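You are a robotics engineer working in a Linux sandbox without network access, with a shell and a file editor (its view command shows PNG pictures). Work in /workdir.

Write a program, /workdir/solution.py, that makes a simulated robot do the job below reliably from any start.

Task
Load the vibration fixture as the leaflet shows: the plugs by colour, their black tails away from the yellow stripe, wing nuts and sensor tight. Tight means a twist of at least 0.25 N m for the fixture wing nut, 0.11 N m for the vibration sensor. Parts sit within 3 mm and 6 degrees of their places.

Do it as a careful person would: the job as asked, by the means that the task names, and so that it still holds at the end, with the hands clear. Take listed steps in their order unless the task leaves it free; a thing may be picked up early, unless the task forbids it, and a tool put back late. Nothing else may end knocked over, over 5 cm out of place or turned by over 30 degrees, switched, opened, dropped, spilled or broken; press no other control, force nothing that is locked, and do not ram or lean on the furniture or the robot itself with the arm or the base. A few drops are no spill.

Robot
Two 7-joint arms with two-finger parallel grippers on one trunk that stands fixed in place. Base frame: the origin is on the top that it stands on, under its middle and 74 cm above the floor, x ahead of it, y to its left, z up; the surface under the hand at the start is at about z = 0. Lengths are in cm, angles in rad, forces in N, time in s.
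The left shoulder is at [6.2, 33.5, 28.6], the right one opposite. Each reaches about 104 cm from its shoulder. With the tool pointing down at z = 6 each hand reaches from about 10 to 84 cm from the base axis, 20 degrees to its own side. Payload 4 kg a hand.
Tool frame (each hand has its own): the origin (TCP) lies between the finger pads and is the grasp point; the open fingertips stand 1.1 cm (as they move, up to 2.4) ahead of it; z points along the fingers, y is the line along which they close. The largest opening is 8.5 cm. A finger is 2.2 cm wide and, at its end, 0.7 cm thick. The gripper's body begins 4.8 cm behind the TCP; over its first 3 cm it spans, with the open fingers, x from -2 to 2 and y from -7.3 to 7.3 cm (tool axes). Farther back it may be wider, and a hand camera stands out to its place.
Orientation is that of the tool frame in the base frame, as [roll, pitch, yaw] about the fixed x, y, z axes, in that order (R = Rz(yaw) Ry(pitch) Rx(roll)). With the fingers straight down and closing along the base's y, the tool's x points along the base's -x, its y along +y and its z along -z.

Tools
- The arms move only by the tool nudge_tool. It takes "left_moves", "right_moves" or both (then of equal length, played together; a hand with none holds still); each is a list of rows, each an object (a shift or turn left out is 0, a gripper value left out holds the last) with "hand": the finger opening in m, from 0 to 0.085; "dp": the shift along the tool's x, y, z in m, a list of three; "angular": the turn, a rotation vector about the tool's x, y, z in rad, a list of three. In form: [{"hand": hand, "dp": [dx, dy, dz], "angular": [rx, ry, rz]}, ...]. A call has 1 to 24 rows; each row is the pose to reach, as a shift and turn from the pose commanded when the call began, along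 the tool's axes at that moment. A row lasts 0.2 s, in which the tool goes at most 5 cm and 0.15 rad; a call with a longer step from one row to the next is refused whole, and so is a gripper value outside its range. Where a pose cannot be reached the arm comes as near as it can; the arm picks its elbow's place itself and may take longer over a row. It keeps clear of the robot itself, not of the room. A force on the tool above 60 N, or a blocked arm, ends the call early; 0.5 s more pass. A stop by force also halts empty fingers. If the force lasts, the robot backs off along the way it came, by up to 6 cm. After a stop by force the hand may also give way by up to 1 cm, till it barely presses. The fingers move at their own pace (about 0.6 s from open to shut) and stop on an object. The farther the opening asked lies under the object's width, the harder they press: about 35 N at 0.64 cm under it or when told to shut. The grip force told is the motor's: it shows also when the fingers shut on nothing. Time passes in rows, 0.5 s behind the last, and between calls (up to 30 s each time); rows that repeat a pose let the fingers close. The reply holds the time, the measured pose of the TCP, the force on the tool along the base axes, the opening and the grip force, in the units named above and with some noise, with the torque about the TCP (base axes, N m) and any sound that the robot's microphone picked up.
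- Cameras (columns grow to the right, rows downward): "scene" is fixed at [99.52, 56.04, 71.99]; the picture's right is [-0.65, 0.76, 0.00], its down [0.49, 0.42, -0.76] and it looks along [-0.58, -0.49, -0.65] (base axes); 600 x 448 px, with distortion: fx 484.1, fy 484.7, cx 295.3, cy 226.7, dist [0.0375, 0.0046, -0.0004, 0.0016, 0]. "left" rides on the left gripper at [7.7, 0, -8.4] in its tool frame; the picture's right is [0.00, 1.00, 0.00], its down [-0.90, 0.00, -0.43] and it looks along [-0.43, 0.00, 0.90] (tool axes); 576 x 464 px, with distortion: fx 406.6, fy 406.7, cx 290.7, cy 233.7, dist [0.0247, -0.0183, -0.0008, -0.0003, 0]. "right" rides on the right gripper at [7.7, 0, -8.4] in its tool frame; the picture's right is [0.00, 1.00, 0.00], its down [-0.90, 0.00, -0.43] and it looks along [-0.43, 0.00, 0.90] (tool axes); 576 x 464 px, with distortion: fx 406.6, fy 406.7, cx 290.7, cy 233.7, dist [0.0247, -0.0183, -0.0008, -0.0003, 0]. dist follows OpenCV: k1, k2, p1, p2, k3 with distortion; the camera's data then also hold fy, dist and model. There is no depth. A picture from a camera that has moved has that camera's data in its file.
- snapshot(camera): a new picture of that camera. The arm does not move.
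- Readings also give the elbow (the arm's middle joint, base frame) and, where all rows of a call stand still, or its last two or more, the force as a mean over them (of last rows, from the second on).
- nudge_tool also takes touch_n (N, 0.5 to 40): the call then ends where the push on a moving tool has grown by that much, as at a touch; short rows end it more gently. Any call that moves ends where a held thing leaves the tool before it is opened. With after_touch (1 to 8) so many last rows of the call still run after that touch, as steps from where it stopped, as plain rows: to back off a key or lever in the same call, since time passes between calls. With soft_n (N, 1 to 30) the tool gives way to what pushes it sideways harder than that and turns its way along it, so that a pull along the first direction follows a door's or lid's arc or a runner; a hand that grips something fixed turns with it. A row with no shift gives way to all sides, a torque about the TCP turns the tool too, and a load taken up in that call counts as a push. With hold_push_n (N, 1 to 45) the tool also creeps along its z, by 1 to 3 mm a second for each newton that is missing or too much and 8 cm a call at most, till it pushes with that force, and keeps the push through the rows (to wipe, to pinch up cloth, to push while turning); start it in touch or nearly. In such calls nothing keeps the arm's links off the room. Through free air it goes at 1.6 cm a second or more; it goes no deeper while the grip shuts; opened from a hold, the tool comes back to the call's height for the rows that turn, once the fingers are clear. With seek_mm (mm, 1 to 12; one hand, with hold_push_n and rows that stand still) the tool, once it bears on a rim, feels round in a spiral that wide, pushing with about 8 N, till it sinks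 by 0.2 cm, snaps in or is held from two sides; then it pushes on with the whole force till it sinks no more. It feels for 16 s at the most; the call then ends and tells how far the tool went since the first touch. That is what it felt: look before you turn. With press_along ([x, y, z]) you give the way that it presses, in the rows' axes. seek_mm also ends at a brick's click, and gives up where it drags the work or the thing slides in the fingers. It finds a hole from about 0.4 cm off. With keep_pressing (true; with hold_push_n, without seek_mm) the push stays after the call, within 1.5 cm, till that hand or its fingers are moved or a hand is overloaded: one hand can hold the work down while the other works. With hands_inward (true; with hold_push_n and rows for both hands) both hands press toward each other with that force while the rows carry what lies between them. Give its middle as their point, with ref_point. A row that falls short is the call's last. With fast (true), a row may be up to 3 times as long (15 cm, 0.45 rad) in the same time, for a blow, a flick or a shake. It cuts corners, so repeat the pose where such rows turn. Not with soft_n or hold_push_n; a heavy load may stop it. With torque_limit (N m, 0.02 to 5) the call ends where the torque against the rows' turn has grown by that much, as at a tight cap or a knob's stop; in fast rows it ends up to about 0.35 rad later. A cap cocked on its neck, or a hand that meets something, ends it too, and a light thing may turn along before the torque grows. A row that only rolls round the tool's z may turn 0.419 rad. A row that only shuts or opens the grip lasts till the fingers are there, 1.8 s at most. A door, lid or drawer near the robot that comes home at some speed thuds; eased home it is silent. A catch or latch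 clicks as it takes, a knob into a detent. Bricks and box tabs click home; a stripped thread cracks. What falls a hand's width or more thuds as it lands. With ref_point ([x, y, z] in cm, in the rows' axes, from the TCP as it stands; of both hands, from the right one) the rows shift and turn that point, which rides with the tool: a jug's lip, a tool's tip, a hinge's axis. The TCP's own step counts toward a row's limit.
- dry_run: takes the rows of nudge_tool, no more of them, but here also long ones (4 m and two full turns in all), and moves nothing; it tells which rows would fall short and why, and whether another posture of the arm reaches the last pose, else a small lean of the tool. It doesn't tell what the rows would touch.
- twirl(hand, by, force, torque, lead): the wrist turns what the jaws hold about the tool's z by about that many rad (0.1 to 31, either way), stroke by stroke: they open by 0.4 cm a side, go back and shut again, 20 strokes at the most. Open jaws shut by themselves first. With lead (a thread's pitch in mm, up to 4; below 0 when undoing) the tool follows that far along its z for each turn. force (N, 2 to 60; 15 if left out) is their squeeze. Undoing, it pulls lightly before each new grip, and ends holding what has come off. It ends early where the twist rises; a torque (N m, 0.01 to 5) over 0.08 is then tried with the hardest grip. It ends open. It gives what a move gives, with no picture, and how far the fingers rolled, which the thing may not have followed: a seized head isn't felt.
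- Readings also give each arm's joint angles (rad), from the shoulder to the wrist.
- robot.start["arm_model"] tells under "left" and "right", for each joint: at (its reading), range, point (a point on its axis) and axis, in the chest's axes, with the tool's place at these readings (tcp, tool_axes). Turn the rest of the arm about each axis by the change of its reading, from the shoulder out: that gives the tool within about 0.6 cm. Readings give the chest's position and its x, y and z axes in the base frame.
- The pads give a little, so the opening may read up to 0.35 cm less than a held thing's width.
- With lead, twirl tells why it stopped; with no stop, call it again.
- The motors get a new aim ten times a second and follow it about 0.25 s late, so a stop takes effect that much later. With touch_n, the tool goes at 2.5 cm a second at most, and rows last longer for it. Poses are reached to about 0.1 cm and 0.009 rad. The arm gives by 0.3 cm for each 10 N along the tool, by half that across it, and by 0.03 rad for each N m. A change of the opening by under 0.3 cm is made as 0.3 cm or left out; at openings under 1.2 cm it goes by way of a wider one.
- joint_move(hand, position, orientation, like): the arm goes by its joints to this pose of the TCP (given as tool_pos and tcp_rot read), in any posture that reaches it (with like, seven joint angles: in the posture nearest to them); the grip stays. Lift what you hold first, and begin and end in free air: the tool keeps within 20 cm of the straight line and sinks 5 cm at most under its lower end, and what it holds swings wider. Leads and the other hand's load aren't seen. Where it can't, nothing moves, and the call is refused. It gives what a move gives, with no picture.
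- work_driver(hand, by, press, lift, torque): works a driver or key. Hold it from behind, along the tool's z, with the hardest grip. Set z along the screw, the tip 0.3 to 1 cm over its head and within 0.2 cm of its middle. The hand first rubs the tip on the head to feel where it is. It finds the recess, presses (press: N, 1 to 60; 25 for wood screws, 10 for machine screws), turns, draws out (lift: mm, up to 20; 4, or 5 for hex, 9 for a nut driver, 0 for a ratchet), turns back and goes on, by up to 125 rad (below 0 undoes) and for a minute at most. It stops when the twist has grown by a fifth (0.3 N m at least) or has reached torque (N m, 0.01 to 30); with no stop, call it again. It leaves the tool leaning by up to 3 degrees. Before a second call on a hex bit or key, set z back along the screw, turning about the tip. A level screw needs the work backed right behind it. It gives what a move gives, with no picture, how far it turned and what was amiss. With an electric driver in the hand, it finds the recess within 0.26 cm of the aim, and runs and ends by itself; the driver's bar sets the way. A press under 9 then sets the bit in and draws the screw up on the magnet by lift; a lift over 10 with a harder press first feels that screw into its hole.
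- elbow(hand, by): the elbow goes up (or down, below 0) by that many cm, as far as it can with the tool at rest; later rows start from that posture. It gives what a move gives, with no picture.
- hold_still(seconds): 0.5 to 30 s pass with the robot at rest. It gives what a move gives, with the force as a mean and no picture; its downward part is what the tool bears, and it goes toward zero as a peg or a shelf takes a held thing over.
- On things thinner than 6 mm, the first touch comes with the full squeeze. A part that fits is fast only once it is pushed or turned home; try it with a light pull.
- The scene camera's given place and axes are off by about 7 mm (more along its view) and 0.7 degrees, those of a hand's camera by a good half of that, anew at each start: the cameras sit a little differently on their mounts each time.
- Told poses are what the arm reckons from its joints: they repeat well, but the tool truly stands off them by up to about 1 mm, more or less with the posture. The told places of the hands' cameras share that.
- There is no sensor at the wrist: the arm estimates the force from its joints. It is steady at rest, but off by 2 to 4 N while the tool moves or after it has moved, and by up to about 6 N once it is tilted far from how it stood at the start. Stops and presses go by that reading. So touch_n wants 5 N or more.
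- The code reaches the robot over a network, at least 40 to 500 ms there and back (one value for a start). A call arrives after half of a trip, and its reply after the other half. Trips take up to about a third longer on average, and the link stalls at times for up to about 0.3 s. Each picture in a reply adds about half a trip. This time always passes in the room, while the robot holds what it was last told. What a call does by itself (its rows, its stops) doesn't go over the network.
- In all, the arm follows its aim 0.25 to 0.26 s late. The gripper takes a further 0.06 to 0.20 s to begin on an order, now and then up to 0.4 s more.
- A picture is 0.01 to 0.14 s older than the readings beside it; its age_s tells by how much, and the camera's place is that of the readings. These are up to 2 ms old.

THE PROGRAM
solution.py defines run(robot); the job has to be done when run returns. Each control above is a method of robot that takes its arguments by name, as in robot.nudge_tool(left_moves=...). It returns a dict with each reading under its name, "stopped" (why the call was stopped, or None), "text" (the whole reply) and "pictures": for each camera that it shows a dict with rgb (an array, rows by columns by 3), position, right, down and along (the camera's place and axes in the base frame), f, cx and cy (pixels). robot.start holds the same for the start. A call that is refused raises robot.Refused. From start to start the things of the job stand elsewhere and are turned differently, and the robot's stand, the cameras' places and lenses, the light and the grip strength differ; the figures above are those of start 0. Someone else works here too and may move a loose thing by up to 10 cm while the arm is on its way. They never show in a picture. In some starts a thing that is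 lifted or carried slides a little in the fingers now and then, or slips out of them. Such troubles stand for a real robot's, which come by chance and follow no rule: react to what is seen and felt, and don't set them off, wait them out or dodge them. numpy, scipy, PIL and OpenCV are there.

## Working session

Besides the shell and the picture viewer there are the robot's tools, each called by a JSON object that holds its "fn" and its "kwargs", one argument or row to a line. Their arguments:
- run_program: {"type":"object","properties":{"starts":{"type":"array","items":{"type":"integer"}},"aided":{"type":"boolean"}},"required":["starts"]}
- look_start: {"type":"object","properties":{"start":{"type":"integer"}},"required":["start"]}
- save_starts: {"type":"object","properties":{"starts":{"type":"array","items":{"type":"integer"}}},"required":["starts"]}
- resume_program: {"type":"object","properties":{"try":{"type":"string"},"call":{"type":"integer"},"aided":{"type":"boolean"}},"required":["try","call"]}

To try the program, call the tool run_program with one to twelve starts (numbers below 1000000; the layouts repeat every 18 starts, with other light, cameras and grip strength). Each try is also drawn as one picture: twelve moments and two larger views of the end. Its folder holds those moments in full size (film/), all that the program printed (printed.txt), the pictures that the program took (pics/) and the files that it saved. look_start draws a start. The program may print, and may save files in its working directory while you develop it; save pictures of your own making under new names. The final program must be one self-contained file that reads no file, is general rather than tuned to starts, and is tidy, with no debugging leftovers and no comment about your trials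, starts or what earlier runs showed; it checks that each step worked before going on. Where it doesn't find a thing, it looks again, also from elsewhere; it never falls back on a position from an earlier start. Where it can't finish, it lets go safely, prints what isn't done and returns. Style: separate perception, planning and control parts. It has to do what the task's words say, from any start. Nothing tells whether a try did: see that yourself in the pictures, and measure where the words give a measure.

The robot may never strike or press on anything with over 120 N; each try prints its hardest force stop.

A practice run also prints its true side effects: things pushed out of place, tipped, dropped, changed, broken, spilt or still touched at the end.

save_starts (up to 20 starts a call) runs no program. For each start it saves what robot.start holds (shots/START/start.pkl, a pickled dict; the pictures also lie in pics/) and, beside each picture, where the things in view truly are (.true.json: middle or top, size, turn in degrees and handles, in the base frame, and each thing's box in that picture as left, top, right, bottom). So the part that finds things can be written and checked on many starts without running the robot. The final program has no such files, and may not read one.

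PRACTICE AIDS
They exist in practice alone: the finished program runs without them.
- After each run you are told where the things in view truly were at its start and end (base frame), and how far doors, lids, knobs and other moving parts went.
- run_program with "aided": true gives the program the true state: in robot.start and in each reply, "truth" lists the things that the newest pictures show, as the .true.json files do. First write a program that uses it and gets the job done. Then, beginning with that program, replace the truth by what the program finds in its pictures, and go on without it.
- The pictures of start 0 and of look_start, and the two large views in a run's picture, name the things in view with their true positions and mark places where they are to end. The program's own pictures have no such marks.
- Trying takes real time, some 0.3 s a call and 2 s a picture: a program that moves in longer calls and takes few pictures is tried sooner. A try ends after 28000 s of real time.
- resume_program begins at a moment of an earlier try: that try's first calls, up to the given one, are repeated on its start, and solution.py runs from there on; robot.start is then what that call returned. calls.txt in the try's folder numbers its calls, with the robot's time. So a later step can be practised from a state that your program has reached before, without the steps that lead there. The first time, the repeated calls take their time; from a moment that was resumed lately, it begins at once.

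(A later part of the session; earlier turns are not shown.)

View /workdir/runs/002_start1/pics/000_scene.png

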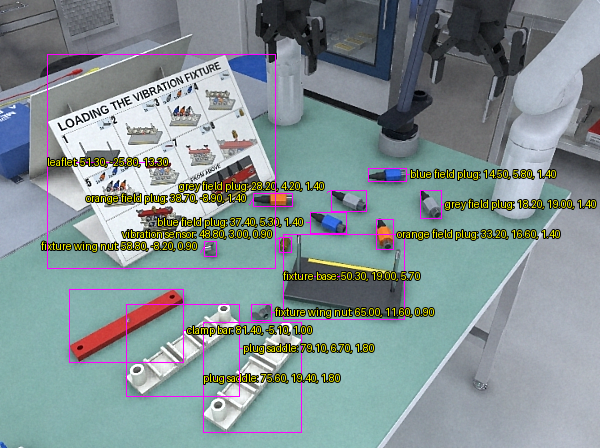

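```bash
cd /workdir; cat > tab.py <<'E'
import json,pickle,sys
for s in range(18):
    th={}
    for c in ['scene','left','right']:
        for t in json.load(open(f'shots/{s}/pics/000_{c}.true.json'))['things']:
            th[(t['name'],tuple(t['centre']))]=t
    st=pickle.load(open(f'shots/{s}/start.pkl','rb'))
    print('== start',s,st['left_tool_pos'],st['right_tool_pos'],st['pictures']['scene']['position'],st['pictures']['left']['f'],st['pictures']['left']['rgb'].shape, st['chest position'])
    for k in sorted(th):
        t=th[k]; print('   ',t['name'],t['centre'],t['size'],t['yaw'],t['tilt'])
E
python3 tab.py
python3 -c "
import cv2,numpy as np
ims=[cv2.imread(f'shots/{s}/pics/000_scene.png') for s in range(18)]
print([i.shape for i in ims])
for k in range(2):
    a=ims[9*k:9*k+9]
    cv2.imwrite(f'pics/m{k}.png',np.vstack([np.hstack(a[i:i+3]) for i in (0,3,6)]))
"
```

```text
== start 0 [33.31, 17.47, 36.74] [42.27, -18.2, 37.51] [99.52 56.04 71.99] 406.6 (464, 576, 3) [-0.01, 0.0, 28.58]
    blue field plug [9.8, -2.2, 1.4] [2.8, 8.7, 2.8] 7.0 0
    blue field plug [24.3, 7.6, 1.4] [2.8, 8.7, 2.8] -169.0 0
    clamp bar [66.5, -9.2, 1.0] [20.0, 3.2, 1.9] -9.0 0
    fixture base [44.9, 12.6, 5.7] [21.0, 11.0, 11.5] 3.0 0
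    fixture wing nut [41.5, 2.2, 0.9] [3.9, 1.7, 2.0] 146.0 90
    fixture wing nut [48.3, -6.2, 0.9] [3.9, 1.7, 2.0] -21.0 90
    grey field plug [5.1, 10.7, 1.4] [2.8, 8.7, 2.8] -65.0 0
    grey field plug [20.1, -6.2, 1.4] [2.8, 8.7, 2.8] 179.0 0
    leaflet [50.8, -26.5, 13.3] [42.0, 19.3, 26.5] 180.0 0
    orange field plug [17.7, 7.7, 1.4] [2.8, 8.7, 2.8] 173.0 0
    orange field plug [27.6, -6.8, 1.4] [2.8, 8.7, 2.8] -169.0 0
    patch chart [37.0, -50.1, 13.3] [42.0, 19.3, 26.5] 0.0 0
    plug saddle [65.0, 28.5, 1.8] [20.0, 4.6, 3.6] 10.0 0
    plug saddle [68.0, 8.5, 1.8] [20.0, 4.6, 3.6] -174.0 0
    vibration sensor [33.2, -4.1, 0.9] [1.9, 2.2, 3.2] -84.0 92
== start 1 [36.03, 28.64, 38.78] [37.36, -4.56, 33.99] [112.94  59.11  75.17] 406.6 (464, 576, 3) [0.01, 0.01, 28.58]
    blue field plug [14.5, 5.8, 1.4] [2.8, 8.7, 2.8] -133.0 0
    blue field plug [37.4, 5.3, 1.4] [2.8, 8.7, 2.8] -179.0 0
    clamp bar [81.4, -5.1, 1.0] [20.0, 3.2, 1.9] 170.0 0
    fixture base [50.3, 19.0, 5.7] [21.0, 11.0, 11.5] -64.0 0
    fixture wing nut [58.8, -8.2, 0.9] [3.9, 1.7, 2.0] -126.0 90
    fixture wing nut [65.0, 11.6, 0.9] [3.9, 1.7, 2.0] -15.0 90
    grey field plug [18.2, 19.0, 1.4] [2.8, 8.7, 2.8] 141.0 0
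    grey field plug [28.2, 4.2, 1.4] [2.8, 8.7, 2.8] -179.0 0
    leaflet [51.3, -25.8, 13.3] [42.0, 19.3, 26.5] 176.0 0
    orange field plug [33.2, 16.6, 1.4] [2.8, 8.7, 2.8] 133.0 0
    orange field plug [38.7, -8.9, 1.4] [2.8, 8.7, 2.8] -141.0 0
    plug saddle [75.6, 19.4, 1.8] [20.0, 4.6, 3.6] 6.0 0
    plug saddle [79.1, 6.7, 1.8] [20.0, 4.6, 3.6] 175.0 0
    vibration sensor [48.8, 3.0, 0.9] [1.9, 2.2, 3.2] 31.0 92
== start 2 [41.04, 20.62, 30.06] [42.02, -18.67, 38.32] [102.48  39.8   84.49] 406.6 (464, 576, 3) [-0.0, -0.0, 28.56]
    blue field plug [10.8, -10.8, 1.4] [2.8, 8.7, 2.8] -23.0 0
    blue field plug [32.2, 9.9, 1.4] [2.8, 8.7, 2.8] -20.0 0
    clamp bar [74.2, -9.1, 1.0] [20.0, 3.2, 1.9] 3.0 0
    fixture base [52.9, 8.2, 5.7] [21.0, 11.0, 11.5] -107.0 0
    fixture wing nut [47.2, -12.2, 0.9] [3.9, 1.7, 2.0] -25.0 90
    fixture wing nut [58.3, -10.4, 0.9] [3.9, 1.7, 2.0] 133.0 90
    grey field plug [23.2, 20.5, 1.4] [2.8, 8.7, 2.8] 12.0 0
    grey field plug [27.5, -2.4, 1.4] [2.8, 8.7, 2.8] -180.0 0
    leaflet [49.9, -27.1, 13.3] [42.0, 19.3, 26.5] 180.0 0
    orange field plug [20.6, 2.1, 1.4] [2.8, 8.7, 2.8] 157.0 0
    orange field plug [40.3, -10.2, 1.4] [2.8, 8.7, 2.8] 159.0 0
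    patch chart [42.0, -50.1, 13.3] [42.0, 19.3, 26.5] 0.0 0
    plug saddle [76.0, 12.7, 1.8] [20.0, 4.6, 3.6] -175.0 0
    plug saddle [77.3, 0.9, 1.8] [20.0, 4.6, 3.6] -175.0 0
    vibration sensor [36.1, -1.2, 0.9] [1.9, 2.2, 3.2] 24.0 92
== start 3 [42.79, 16.81, 33.28] [42.28, -18.07, 33.46] [113.44  54.45  81.8 ] 406.6 (464, 576, 3) [-0.0, -0.01, 28.59]
    blue field plug [16.0, 9.9, 1.4] [2.8, 8.7, 2.8] -150.0 0
    blue field plug [36.0, 8.1, 1.4] [2.8, 8.7, 2.8] 178.0 0
    clamp bar [80.8, -10.5, 1.0] [20.0, 3.2, 1.9] -166.0 0
    fixture base [51.9, 7.4, 5.7] [21.0, 11.0, 11.5] 170.0 0
    fixture wing nut [59.1, -12.7, 0.9] [3.9, 1.7, 2.0] 53.0 90
    fixture wing nut [61.0, -5.3, 0.9] [3.9, 1.7, 2.0] -137.0 90
    grey field plug [26.1, 8.7, 1.4] [2.8, 8.7, 2.8] 42.0 0
    grey field plug [31.1, -15.9, 1.4] [2.8, 8.7, 2.8] -153.0 0
    leaflet [60.6, -26.9, 13.3] [42.0, 19.3, 26.5] -179.0 0
    orange field plug [36.7, -5.2, 1.4] [2.8, 8.7, 2.8] 172.0 0
    orange field plug [37.7, 22.4, 1.4] [2.8, 8.7, 2.8] -66.0 0
    patch chart [47.0, -50.1, 13.3] [42.0, 19.3, 26.5] 0.0 0
    plug saddle [70.3, 27.4, 1.8] [20.0, 4.6, 3.6] -28.0 0
    plug saddle [76.7, 6.1, 1.8] [20.0, 4.6, 3.6] -130.0 0
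    vibration sensor [48.1, -8.5, 0.9] [1.9, 2.2, 3.2] 10.0 92
== start 4 [39.69, 23.22, 32.78] [42.97, -16.29, 32.91] [126.71  48.26 115.48] 406.6 (464, 576, 3) [0.01, -0.01, 28.57]
    blue field plug [14.8, -4.3, 1.4] [2.8, 8.7, 2.8] 33.0 0
    blue field plug [31.7, 3.2, 1.4] [2.8, 8.7, 2.8] 30.0 0
    clamp bar [67.2, 1.7, 1.0] [20.0, 3.2, 1.9] -89.0 0
    fixture base [48.0, 5.0, 5.7] [21.0, 11.0, 11.5] -180.0 0
    fixture wing nut [43.7, -11.5, 0.9] [3.9, 1.7, 2.0] 143.0 90
    fixture wing nut [46.7, -5.9, 0.9] [3.9, 1.7, 2.0] -144.0 90
    grey field plug [15.1, 9.1, 1.4] [2.8, 8.7, 2.8] -9.0 0
    grey field plug [24.3, -8.2, 1.4] [2.8, 8.7, 2.8] -180.0 0
    leaflet [48.0, -26.9, 13.3] [42.0, 19.3, 26.5] -180.0 0
    orange field plug [24.0, 12.0, 1.4] [2.8, 8.7, 2.8] 164.0 0
    orange field plug [31.9, -7.4, 1.4] [2.8, 8.7, 2.8] 122.0 0
    patch chart [42.0, -50.1, 13.3] [42.0, 19.3, 26.5] 0.0 0
    plug saddle [56.2, 22.4, 1.8] [20.0, 4.6, 3.6] 118.0 0
    plug saddle [83.9, 3.3, 1.8] [20.0, 4.6, 3.6] 23.0 0
    vibration sensor [40.7, -6.0, 0.9] [1.9, 2.2, 3.2] -157.0 92
== start 5 [34.39, 15.33, 38.83] [36.26, -9.97, 38.86] [150.16  64.63  86.73] 406.6 (464, 576, 3) [-0.01, 0.02, 28.59]
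    blue field plug [11.9, -8.9, 1.4] [2.8, 8.7, 2.8] -118.0 0
    blue field plug [34.0, 13.0, 1.4] [2.8, 8.7, 2.8] 68.0 0
    clamp bar [79.1, -8.3, 1.0] [20.0, 3.2, 1.9] -159.0 0
    fixture base [51.6, 19.5, 5.7] [21.0, 11.0, 11.5] 114.0 0
    fixture wing nut [55.0, -0.5, 0.9] [3.9, 1.7, 2.0] -23.0 90
    fixture wing nut [61.0, -10.5, 0.9] [3.9, 1.7, 2.0] 125.0 90
    grey field plug [20.0, 22.1, 1.4] [2.8, 8.7, 2.8] -61.0 0
    grey field plug [24.6, -9.1, 1.4] [2.8, 8.7, 2.8] 176.0 0
    leaflet [46.8, -27.2, 13.3] [42.0, 19.3, 26.5] -179.0 0
    orange field plug [23.9, 4.9, 1.4] [2.8, 8.7, 2.8] 99.0 0
    orange field plug [30.2, -10.1, 1.4] [2.8, 8.7, 2.8] -165.0 0
    plug saddle [72.0, 1.3, 1.8] [20.0, 4.6, 3.6] 180.0 0
    plug saddle [78.2, 13.2, 1.8] [20.0, 4.6, 3.6] -37.0 0
    vibration sensor [40.4, -1.6, 0.9] [1.9, 2.2, 3.2] 59.0 92
== start 6 [40.13, 22.49, 30.64] [35.48, -12.43, 39.23] [116.8   47.25  68.17] 406.6 (464, 576, 3) [0.01, -0.0, 28.62]
    blue field plug [18.8, -4.1, 1.4] [2.8, 8.7, 2.8] 173.0 0
    blue field plug [31.5, 12.1, 1.4] [2.8, 8.7, 2.8] -168.0 0
    clamp bar [59.2, 8.1, 1.0] [20.0, 3.2, 1.9] -87.0 0
    fixture base [45.3, 17.3, 5.7] [21.0, 11.0, 11.5] 64.0 0
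    fixture wing nut [41.4, 1.6, 0.9] [3.9, 1.7, 2.0] 74.0 90
    fixture wing nut [56.1, -6.3, 0.9] [3.9, 1.7, 2.0] 58.0 90
    grey field plug [8.7, -9.0, 1.4] [2.8, 8.7, 2.8] 14.0 0
    grey field plug [17.5, -17.5, 1.4] [2.8, 8.7, 2.8] 140.0 0
    leaflet [48.0, -26.9, 13.3] [42.0, 19.3, 26.5] -180.0 0
    orange field plug [17.7, 14.3, 1.4] [2.8, 8.7, 2.8] -59.0 0
    orange field plug [34.7, -4.8, 1.4] [2.8, 8.7, 2.8] -88.0 0
    plug saddle [74.7, 19.6, 1.8] [20.0, 4.6, 3.6] -44.0 0
    plug saddle [78.7, 2.1, 1.8] [20.0, 4.6, 3.6] 157.0 0
    vibration sensor [38.3, -12.7, 0.9] [1.9, 2.2, 3.2] 149.0 92
== start 7 [35.18, 13.29, 37.98] [48.42, -24.76, 33.37] [97.23 40.71 85.4 ] 406.6 (464, 576, 3) [-0.0, -0.01, 28.57]
    blue field plug [16.6, -18.5, 1.4] [2.8, 8.7, 2.8] 144.0 0
    blue field plug [38.9, 18.2, 1.4] [2.8, 8.7, 2.8] 152.0 0
    clamp bar [77.0, -6.3, 1.0] [20.0, 3.2, 1.9] 172.0 0
    fixture base [45.6, 2.0, 5.7] [21.0, 11.0, 11.5] -176.0 0
    fixture wing nut [36.4, -9.3, 0.9] [3.9, 1.7, 2.0] -26.0 90
    fixture wing nut [59.8, -4.0, 0.9] [3.9, 1.7, 2.0] -78.0 90
    grey field plug [9.4, 0.2, 1.4] [2.8, 8.7, 2.8] -179.0 0
    grey field plug [23.1, 3.3, 1.4] [2.8, 8.7, 2.8] 173.0 0
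    leaflet [48.9, -27.3, 13.3] [42.0, 19.3, 26.5] 179.0 0
    orange field plug [19.8, -9.2, 1.4] [2.8, 8.7, 2.8] -99.0 0
    orange field plug [29.7, 6.1, 1.4] [2.8, 8.7, 2.8] -20.0 0
    patch chart [42.0, -50.1, 13.3] [42.0, 19.3, 26.5] 0.0 0
    plug saddle [56.9, 16.3, 1.8] [20.0, 4.6, 3.6] -11.0 0
    plug saddle [71.8, 4.7, 1.8] [20.0, 4.6, 3.6] -175.0 0
    vibration sensor [29.8, -4.7, 0.9] [1.9, 2.2, 3.2] 142.0 92
== start 8 [31.99, 19.97, 40.08] [35.18, -13.34, 38.96] [112.44  43.15  76.87] 406.6 (464, 576, 3) [-0.0, -0.0, 28.59]
    blue field plug [21.0, -10.4, 1.4] [2.8, 8.7, 2.8] 155.0 0
    blue field plug [30.3, 17.0, 1.4] [2.8, 8.7, 2.8] -117.0 0
    clamp bar [72.9, -7.9, 1.0] [20.0, 3.2, 1.9] 14.0 0
    fixture base [48.0, 16.2, 5.7] [21.0, 11.0, 11.5] -101.0 0
    fixture wing nut [51.0, -9.0, 0.9] [3.9, 1.7, 2.0] -121.0 90
    fixture wing nut [51.7, -1.9, 0.9] [3.9, 1.7, 2.0] -139.0 90
    grey field plug [13.5, 2.1, 1.4] [2.8, 8.7, 2.8] -13.0 0
    grey field plug [25.6, 1.3, 1.4] [2.8, 8.7, 2.8] 178.0 0
    leaflet [48.0, -26.9, 13.3] [42.0, 19.3, 26.5] -180.0 0
    orange field plug [28.0, 9.7, 1.4] [2.8, 8.7, 2.8] -94.0 0
    orange field plug [36.2, -1.5, 1.4] [2.8, 8.7, 2.8] -177.0 0
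    plug saddle [70.9, 4.6, 1.8] [20.0, 4.6, 3.6] 172.0 0
    plug saddle [74.5, 23.9, 1.8] [20.0, 4.6, 3.6] 163.0 0
    vibration sensor [41.6, -11.3, 0.9] [1.9, 2.2, 3.2] -51.0 92
== start 9 [42.96, 16.43, 35.2] [40.88, -21.1, 39.75] [93.3  38.83 93.49] 406.6 (464, 576, 3) [0.01, 0.01, 28.58]
    blue field plug [11.2, 8.5, 1.4] [2.8, 8.7, 2.8] -61.0 0
    blue field plug [41.3, 24.8, 1.4] [2.8, 8.7, 2.8] 93.0 0
    clamp bar [74.1, -21.7, 1.0] [20.0, 3.2, 1.9] 112.0 0
    fixture base [48.0, 5.0, 5.7] [21.0, 11.0, 11.5] -180.0 0
    fixture wing nut [53.5, -5.0, 0.9] [3.9, 1.7, 2.0] 22.0 90
    fixture wing nut [63.0, -0.9, 0.9] [3.9, 1.7, 2.0] 157.0 90
    grey field plug [23.2, -8.8, 1.4] [2.8, 8.7, 2.8] -168.0 0
    grey field plug [27.1, 19.7, 1.4] [2.8, 8.7, 2.8] -83.0 0
    leaflet [42.7, -26.7, 13.3] [42.0, 19.3, 26.5] 178.0 0
    orange field plug [23.5, 8.0, 1.4] [2.8, 8.7, 2.8] 122.0 0
    orange field plug [32.2, -1.4, 1.4] [2.8, 8.7, 2.8] -12.0 0
    patch chart [42.0, -50.1, 13.3] [42.0, 19.3, 26.5] 0.0 0
    plug saddle [71.5, 25.7, 1.8] [20.0, 4.6, 3.6] -161.0 0
    plug saddle [73.7, 8.9, 1.8] [20.0, 4.6, 3.6] -173.0 0
    vibration sensor [41.4, -8.3, 0.9] [1.9, 2.2, 3.2] 180.0 92
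== start 10 [33.97, 16.22, 39.09] [42.83, -16.8, 36.87] [89.12 49.21 94.95] 406.6 (464, 576, 3) [0.01, 0.01, 28.56]
    blue field plug [11.9, -3.6, 1.4] [2.8, 8.7, 2.8] -158.0 0
    blue field plug [37.7, 7.5, 1.4] [2.8, 8.7, 2.8] 6.0 0
    clamp bar [74.2, 2.0, 1.0] [20.0, 3.2, 1.9] 18.0 0
    fixture base [50.0, 13.6, 5.7] [21.0, 11.0, 11.5] -104.0 0
    fixture wing nut [49.8, -7.3, 0.9] [3.9, 1.7, 2.0] 47.0 90
    fixture wing nut [57.4, -6.8, 0.9] [3.9, 1.7, 2.0] 132.0 90
    grey field plug [13.6, 6.2, 1.4] [2.8, 8.7, 2.8] 63.0 0
    grey field plug [26.9, -7.7, 1.4] [2.8, 8.7, 2.8] 175.0 0
    leaflet [46.8, -27.1, 13.3] [42.0, 19.3, 26.5] 180.0 0
    orange field plug [24.5, 11.9, 1.4] [2.8, 8.7, 2.8] -139.0 0
    orange field plug [35.8, -4.4, 1.4] [2.8, 8.7, 2.8] 130.0 0
    patch chart [42.0, -50.1, 13.3] [42.0, 19.3, 26.5] 0.0 0
    plug saddle [74.7, -10.6, 1.8] [20.0, 4.6, 3.6] 164.0 0
    plug saddle [75.0, 20.8, 1.8] [20.0, 4.6, 3.6] -10.0 0
    vibration sensor [43.8, -5.2, 0.9] [1.9, 2.2, 3.2] -76.0 92
== start 11 [45.71, -4.97, 39.95] [42.87, -50.08, 36.83] [ -23.32 -151.75  118.44] 406.6 (464, 576, 3) [-0.01, 0.01, 28.59]
    blue field plug [25.6, -30.1, 1.4] [2.8, 8.7, 2.8] 82.0 0
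    blue field plug [36.8, -50.1, 1.4] [2.8, 8.7, 2.8] -113.0 0
    clamp bar [49.5, 13.8, 1.0] [20.0, 3.2, 1.9] -158.0 0
    fixture base [22.2, -15.1, 5.7] [21.0, 11.0, 11.5] -141.0 0
    fixture wing nut [45.0, -15.5, 1.0] [3.9, 1.7, 2.0] -122.0 0
    fixture wing nut [48.9, 0.1, 0.9] [3.9, 1.7, 2.0] 6.0 90
    grey field plug [27.0, -54.1, 1.4] [2.8, 8.7, 2.8] 32.0 0
    grey field plug [45.7, -42.0, 1.4] [2.8, 8.7, 2.8] -110.0 0
    leaflet [62.1, -25.5, 13.3] [42.0, 19.3, 26.5] -89.0 0
    orange field plug [31.9, -38.3, 1.4] [2.8, 8.7, 2.8] 18.0 0
    orange field plug [45.4, -33.8, 1.4] [2.8, 8.7, 2.8] 107.0 0
    plug saddle [14.0, 9.8, 1.8] [20.0, 4.6, 3.6] 120.0 0
    plug saddle [27.3, 9.4, 1.8] [20.0, 4.6, 3.6] -90.0 0
    vibration sensor [45.0, -25.8, 0.9] [1.9, 2.2, 3.2] 31.0 92
== start 12 [49.63, 22.06, 29.71] [34.81, -14.39, 38.54] [109.25  72.97  66.15] 406.6 (464, 576, 3) [0.0, 0.0, 28.59]
    blue field plug [13.7, 3.8, 1.4] [2.8, 8.7, 2.8] -36.0 0
    blue field plug [30.3, 7.1, 1.4] [2.8, 8.7, 2.8] -68.0 0
    clamp bar [77.0, -11.1, 1.0] [20.0, 3.2, 1.9] 3.0 0
    fixture base [47.8, 12.4, 5.7] [21.0, 11.0, 11.5] -115.0 0
    fixture wing nut [42.1, -11.3, 0.9] [3.9, 1.7, 2.0] 167.0 90
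    fixture wing nut [58.6, -11.3, 0.9] [3.9, 1.7, 2.0] 58.0 90
    grey field plug [16.5, 18.4, 1.4] [2.8, 8.7, 2.8] -1.0 0
    grey field plug [22.2, -5.7, 1.4] [2.8, 8.7, 2.8] 173.0 0
    leaflet [41.6, -27.3, 13.3] [42.0, 19.3, 26.5] 180.0 0
    orange field plug [24.5, 22.2, 1.4] [2.8, 8.7, 2.8] -63.0 0
    orange field plug [31.9, -3.2, 1.4] [2.8, 8.7, 2.8] 170.0 0
    plug saddle [65.2, 5.0, 1.8] [20.0, 4.6, 3.6] -99.0 0
    plug saddle [74.7, 15.2, 1.8] [20.0, 4.6, 3.6] -87.0 0
    vibration sensor [49.4, -5.3, 0.9] [1.9, 2.2, 3.2] 102.0 92
== start 13 [41.87, 19.1, 37.01] [43.17, -15.88, 34.49] [105.6   34.06  94.8 ] 406.6 (464, 576, 3) [0.01, 0.0, 28.58]
    blue field plug [10.7, -3.1, 1.4] [2.8, 8.7, 2.8] -97.0 0
    blue field plug [31.1, 19.1, 1.4] [2.8, 8.7, 2.8] -5.0 0
    clamp bar [68.8, -9.2, 1.0] [20.0, 3.2, 1.9] -19.0 0
    fixture base [49.7, 18.5, 5.7] [21.0, 11.0, 11.5] 14.0 0
    fixture wing nut [43.0, 4.6, 0.9] [3.9, 1.7, 2.0] -170.0 90
    fixture wing nut [43.4, -2.3, 0.9] [3.9, 1.7, 2.0] 94.0 90
    grey field plug [10.8, 7.1, 1.4] [2.8, 8.7, 2.8] -102.0 0
    grey field plug [36.0, -2.0, 1.4] [2.8, 8.7, 2.8] 6.0 0
    leaflet [52.3, -27.4, 13.3] [42.0, 19.3, 26.5] -179.0 0
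    orange field plug [24.6, 7.3, 1.4] [2.8, 8.7, 2.8] 177.0 0
    orange field plug [29.2, -5.9, 1.4] [2.8, 8.7, 2.8] -157.0 0
    patch chart [42.0, -50.1, 13.3] [42.0, 19.3, 26.5] 0.0 0
    plug saddle [78.8, 19.5, 1.8] [20.0, 4.6, 3.6] 88.0 0
    plug saddle [85.1, 2.9, 1.8] [20.0, 4.6, 3.6] -173.0 0
    vibration sensor [48.7, -10.5, 0.9] [1.9, 2.2, 3.2] 171.0 92
== start 14 [45.26, 7.74, 37.05] [47.5, -40.24, 33.15] [-11.67  46.71  91.24] 406.6 (464, 576, 3) [0.01, 0.02, 28.57]
    blue field plug [12.0, -22.4, 1.4] [2.8, 8.7, 2.8] 57.0 0
    blue field plug [32.0, -39.9, 1.4] [2.8, 8.7, 2.8] -108.0 0
    clamp bar [48.3, 22.3, 1.0] [20.0, 3.2, 1.9] 39.0 0
    fixture base [19.6, -3.4, 5.7] [21.0, 11.0, 11.5] 174.0 0
    fixture wing nut [39.1, -3.4, 0.9] [3.9, 1.7, 2.0] 88.0 90
    fixture wing nut [44.5, -3.3, 1.0] [3.9, 1.7, 2.0] -115.0 0
    grey field plug [19.8, -41.0, 1.4] [2.8, 8.7, 2.8] -171.0 0
    grey field plug [42.2, -27.1, 1.4] [2.8, 8.7, 2.8] -110.0 0
    leaflet [59.6, -14.7, 13.3] [42.0, 19.3, 26.5] -90.0 0
    orange field plug [26.4, -30.3, 1.4] [2.8, 8.7, 2.8] -71.0 0
    orange field plug [28.5, -16.4, 1.4] [2.8, 8.7, 2.8] 33.0 0
    plug saddle [23.8, 15.5, 1.8] [20.0, 4.6, 3.6] 94.0 0
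    plug saddle [33.1, 21.9, 1.8] [20.0, 4.6, 3.6] -89.0 0
    vibration sensor [40.3, -14.2, 0.9] [1.9, 2.2, 3.2] -107.0 92
== start 15 [36.19, 10.3, 36.91] [34.74, -14.37, 38.4] [ 6.0000e-02 -1.6200e+00  1.0912e+02] 406.6 (464, 576, 3) [0.02, 0.0, 28.59]
    blue field plug [17.3, -19.4, 1.4] [2.8, 8.7, 2.8] 150.0 0
    blue field plug [49.1, -26.8, 1.4] [2.8, 8.7, 2.8] -61.0 0
    clamp bar [42.2, 29.1, 1.0] [20.0, 3.2, 1.9] -102.0 0
    fixture base [20.9, 3.6, 5.7] [21.0, 11.0, 11.5] -27.0 0
    fixture wing nut [36.3, 14.7, 0.9] [3.9, 1.7, 2.0] 71.0 90
    fixture wing nut [46.3, 6.9, 0.9] [3.9, 1.7, 2.0] 82.0 90
    grey field plug [25.7, -32.5, 1.4] [2.8, 8.7, 2.8] 140.0 0
    grey field plug [38.0, -24.5, 1.4] [2.8, 8.7, 2.8] -106.0 0
    leaflet [61.9, 3.0, 13.3] [42.0, 19.3, 26.5] -90.0 0
    orange field plug [27.6, -19.0, 1.4] [2.8, 8.7, 2.8] -89.0 0
    orange field plug [41.2, -11.6, 1.4] [2.8, 8.7, 2.8] -95.0 0
    plug saddle [19.5, 23.0, 1.8] [20.0, 4.6, 3.6] 0.0 0
    plug saddle [26.5, 35.6, 1.8] [20.0, 4.6, 3.6] 171.0 0
    vibration sensor [40.0, -5.8, 0.9] [1.9, 2.2, 3.2] -24.0 92
== start 16 [48.09, 25.28, 34.74] [35.79, -11.65, 39.86] [119.71  25.55  65.5 ] 406.6 (464, 576, 3) [0.0, -0.0, 28.59]
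    blue field plug [14.0, -6.1, 1.4] [2.8, 8.7, 2.8] -138.0 0
    blue field plug [34.6, 0.1, 1.4] [2.8, 8.7, 2.8] -89.0 0
    clamp bar [65.3, -10.7, 1.0] [20.0, 3.2, 1.9] -172.0 0
    fixture base [38.3, 15.7, 5.7] [21.0, 11.0, 11.5] -100.0 0
    fixture wing nut [45.3, -8.3, 0.9] [3.9, 1.7, 2.0] -1.0 90
    fixture wing nut [51.0, -10.3, 0.9] [3.9, 1.7, 2.0] -55.0 90
    grey field plug [13.5, 6.7, 1.4] [2.8, 8.7, 2.8] -161.0 0
    grey field plug [20.7, 17.9, 1.4] [2.8, 8.7, 2.8] -113.0 0
    leaflet [42.0, -26.4, 13.3] [42.0, 19.3, 26.5] 180.0 0
    orange field plug [21.2, 8.6, 1.4] [2.8, 8.7, 2.8] 171.0 0
    orange field plug [27.6, -9.2, 1.4] [2.8, 8.7, 2.8] -142.0 0
    plug saddle [56.1, 19.0, 1.8] [20.0, 4.6, 3.6] -67.0 0
    plug saddle [60.8, 0.4, 1.8] [20.0, 4.6, 3.6] 157.0 0
    vibration sensor [42.4, -2.1, 0.9] [1.9, 2.2, 3.2] 94.0 92
== start 17 [40.16, 22.36, 32.97] [35.25, -13.12, 37.91] [113.24  44.87  70.81] 406.6 (464, 576, 3) [-0.0, -0.01, 28.58]
    blue field plug [13.9, -2.2, 1.4] [2.8, 8.7, 2.8] 84.0 0
    blue field plug [34.6, 13.7, 1.4] [2.8, 8.7, 2.8] -78.0 0
    clamp bar [71.9, -6.2, 1.0] [20.0, 3.2, 1.9] 177.0 0
    fixture base [50.4, 9.9, 5.7] [21.0, 11.0, 11.5] -117.0 0
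    fixture wing nut [35.4, -12.4, 0.9] [3.9, 1.7, 2.0] -69.0 90
    fixture wing nut [58.4, -10.2, 0.9] [3.9, 1.7, 2.0] -58.0 90
    grey field plug [14.2, 17.2, 1.4] [2.8, 8.7, 2.8] 111.0 0
    grey field plug [23.4, -6.1, 1.4] [2.8, 8.7, 2.8] 169.0 0
    leaflet [48.1, -26.6, 13.3] [42.0, 19.3, 26.5] -180.0 0
    orange field plug [24.2, 15.4, 1.4] [2.8, 8.7, 2.8] 150.0 0
    orange field plug [30.3, -3.9, 1.4] [2.8, 8.7, 2.8] 174.0 0
    plug saddle [68.2, 24.2, 1.8] [20.0, 4.6, 3.6] -118.0 0
    plug saddle [74.4, 3.5, 1.8] [20.0, 4.6, 3.6] 160.0 0
    vibration sensor [41.4, -10.7, 0.9] [1.9, 2.2, 3.2] 25.0 92
[(448, 600, 3), (448, 600, 3), (448, 600, 3), (448, 600, 3), (448, 600, 3), (448, 600, 3), (448, 600, 3), (448, 600, 3), (448, 600, 3), (448, 600, 3), (448, 600, 3), (448, 600, 3), (448, 600, 3), (448, 600, 3), (448, 600, 3), (448, 600, 3), (448, 600, 3), (448, 600, 3)]
```

View /workdir/pics/m0.png

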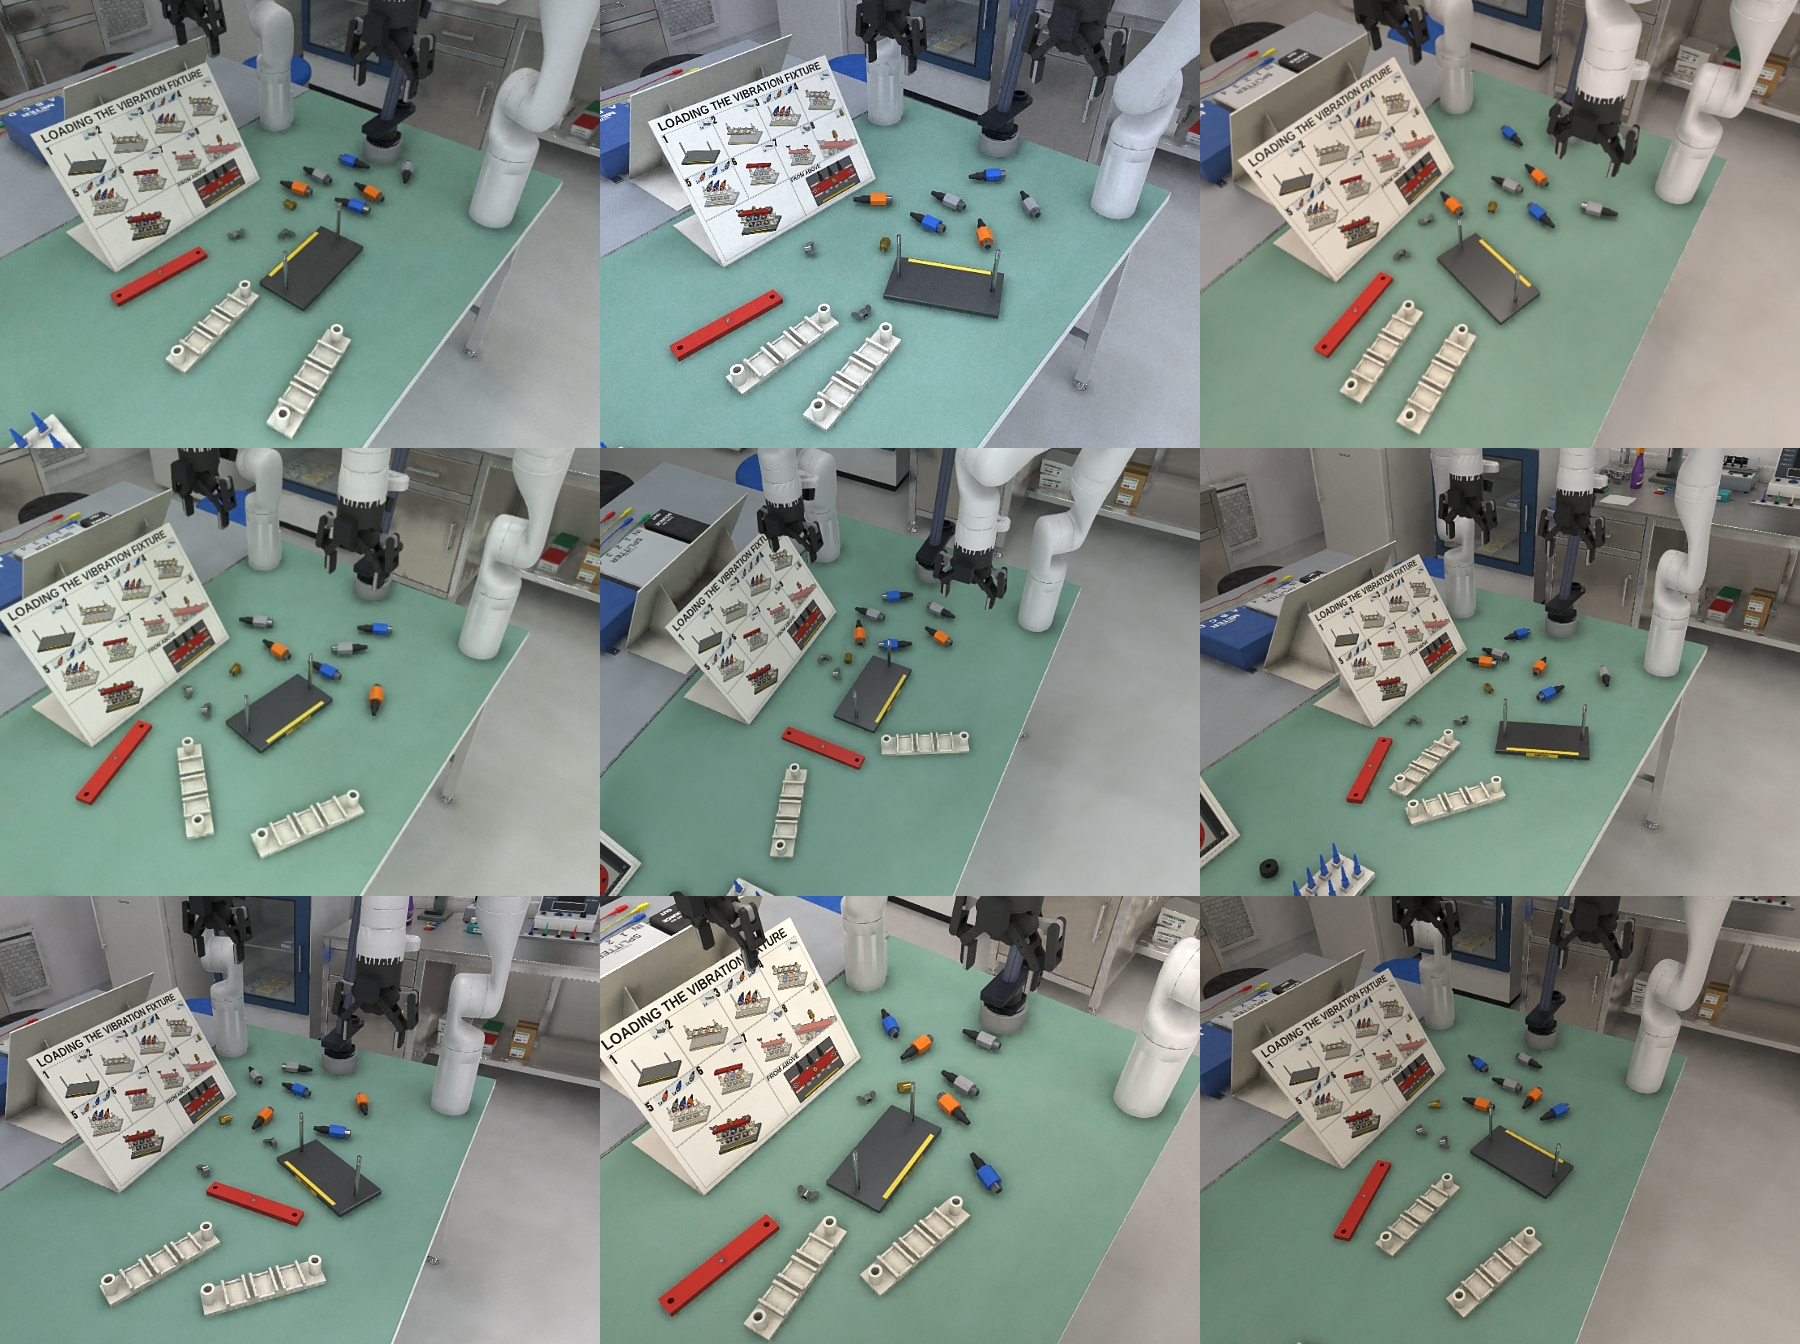

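View /workdir/pics/m1.png

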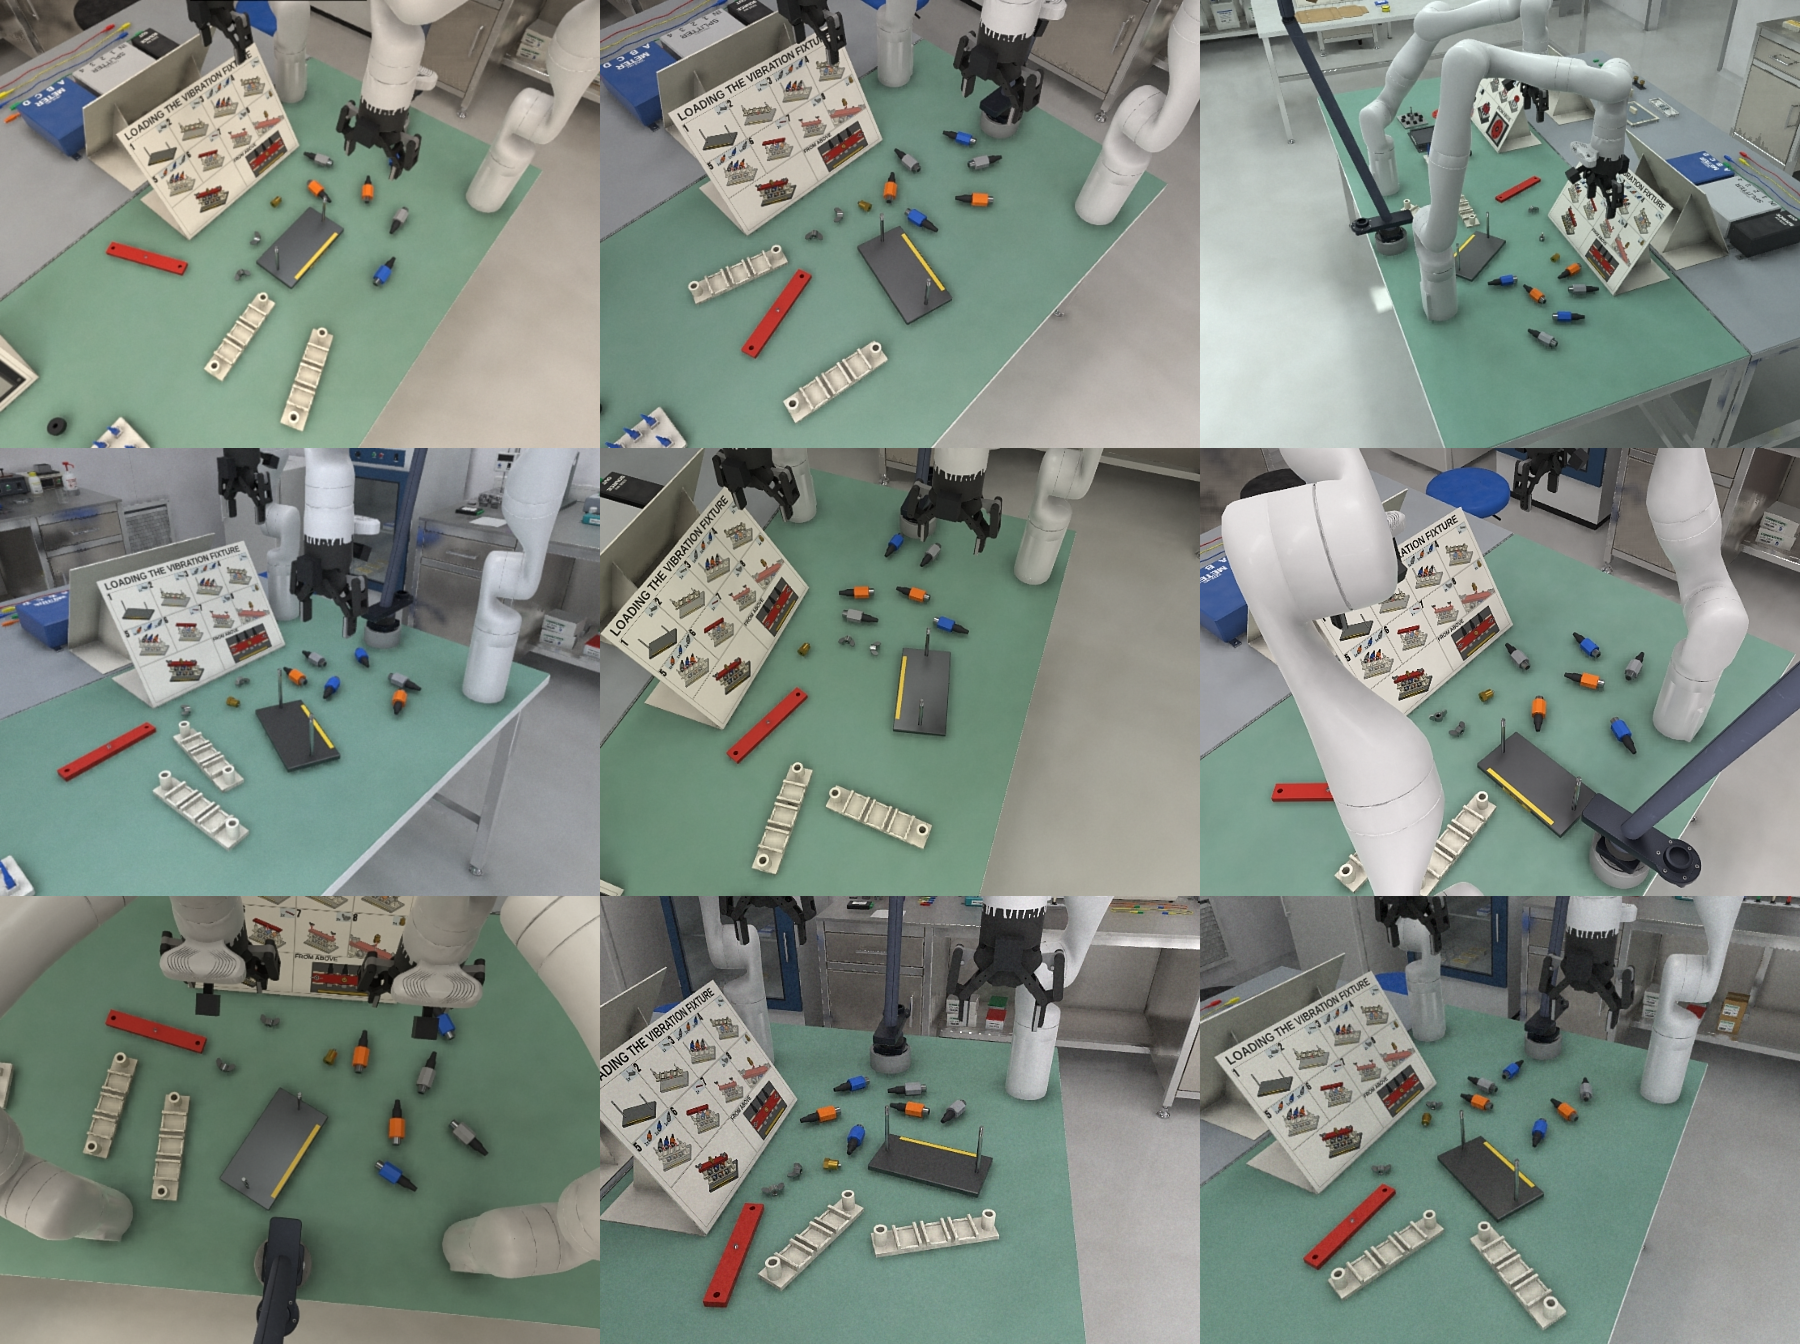

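```bash
cd /workdir; python3 -c "
import cv2,numpy as np
ims=[cv2.imread(f'shots/{s}/pics/000_right.png') for s in range(18)]
a=[cv2.resize(i,None,fx=.55,fy=.55,interpolation=cv2.INTER_AREA) for i in ims]
cv2.imwrite(f'pics/mr.png',np.vstack([np.hstack(a[i:i+6]) for i in (0,6,12)]))
i=cv2.imread('shots/7/pics/000_scene.png')[20:290,0:290]
cv2.imwrite('pics/l7.png',cv2.resize(i,None,fx=4,fy=4,interpolation=cv2.INTER_CUBIC))
"
```

```text
(no output)
```

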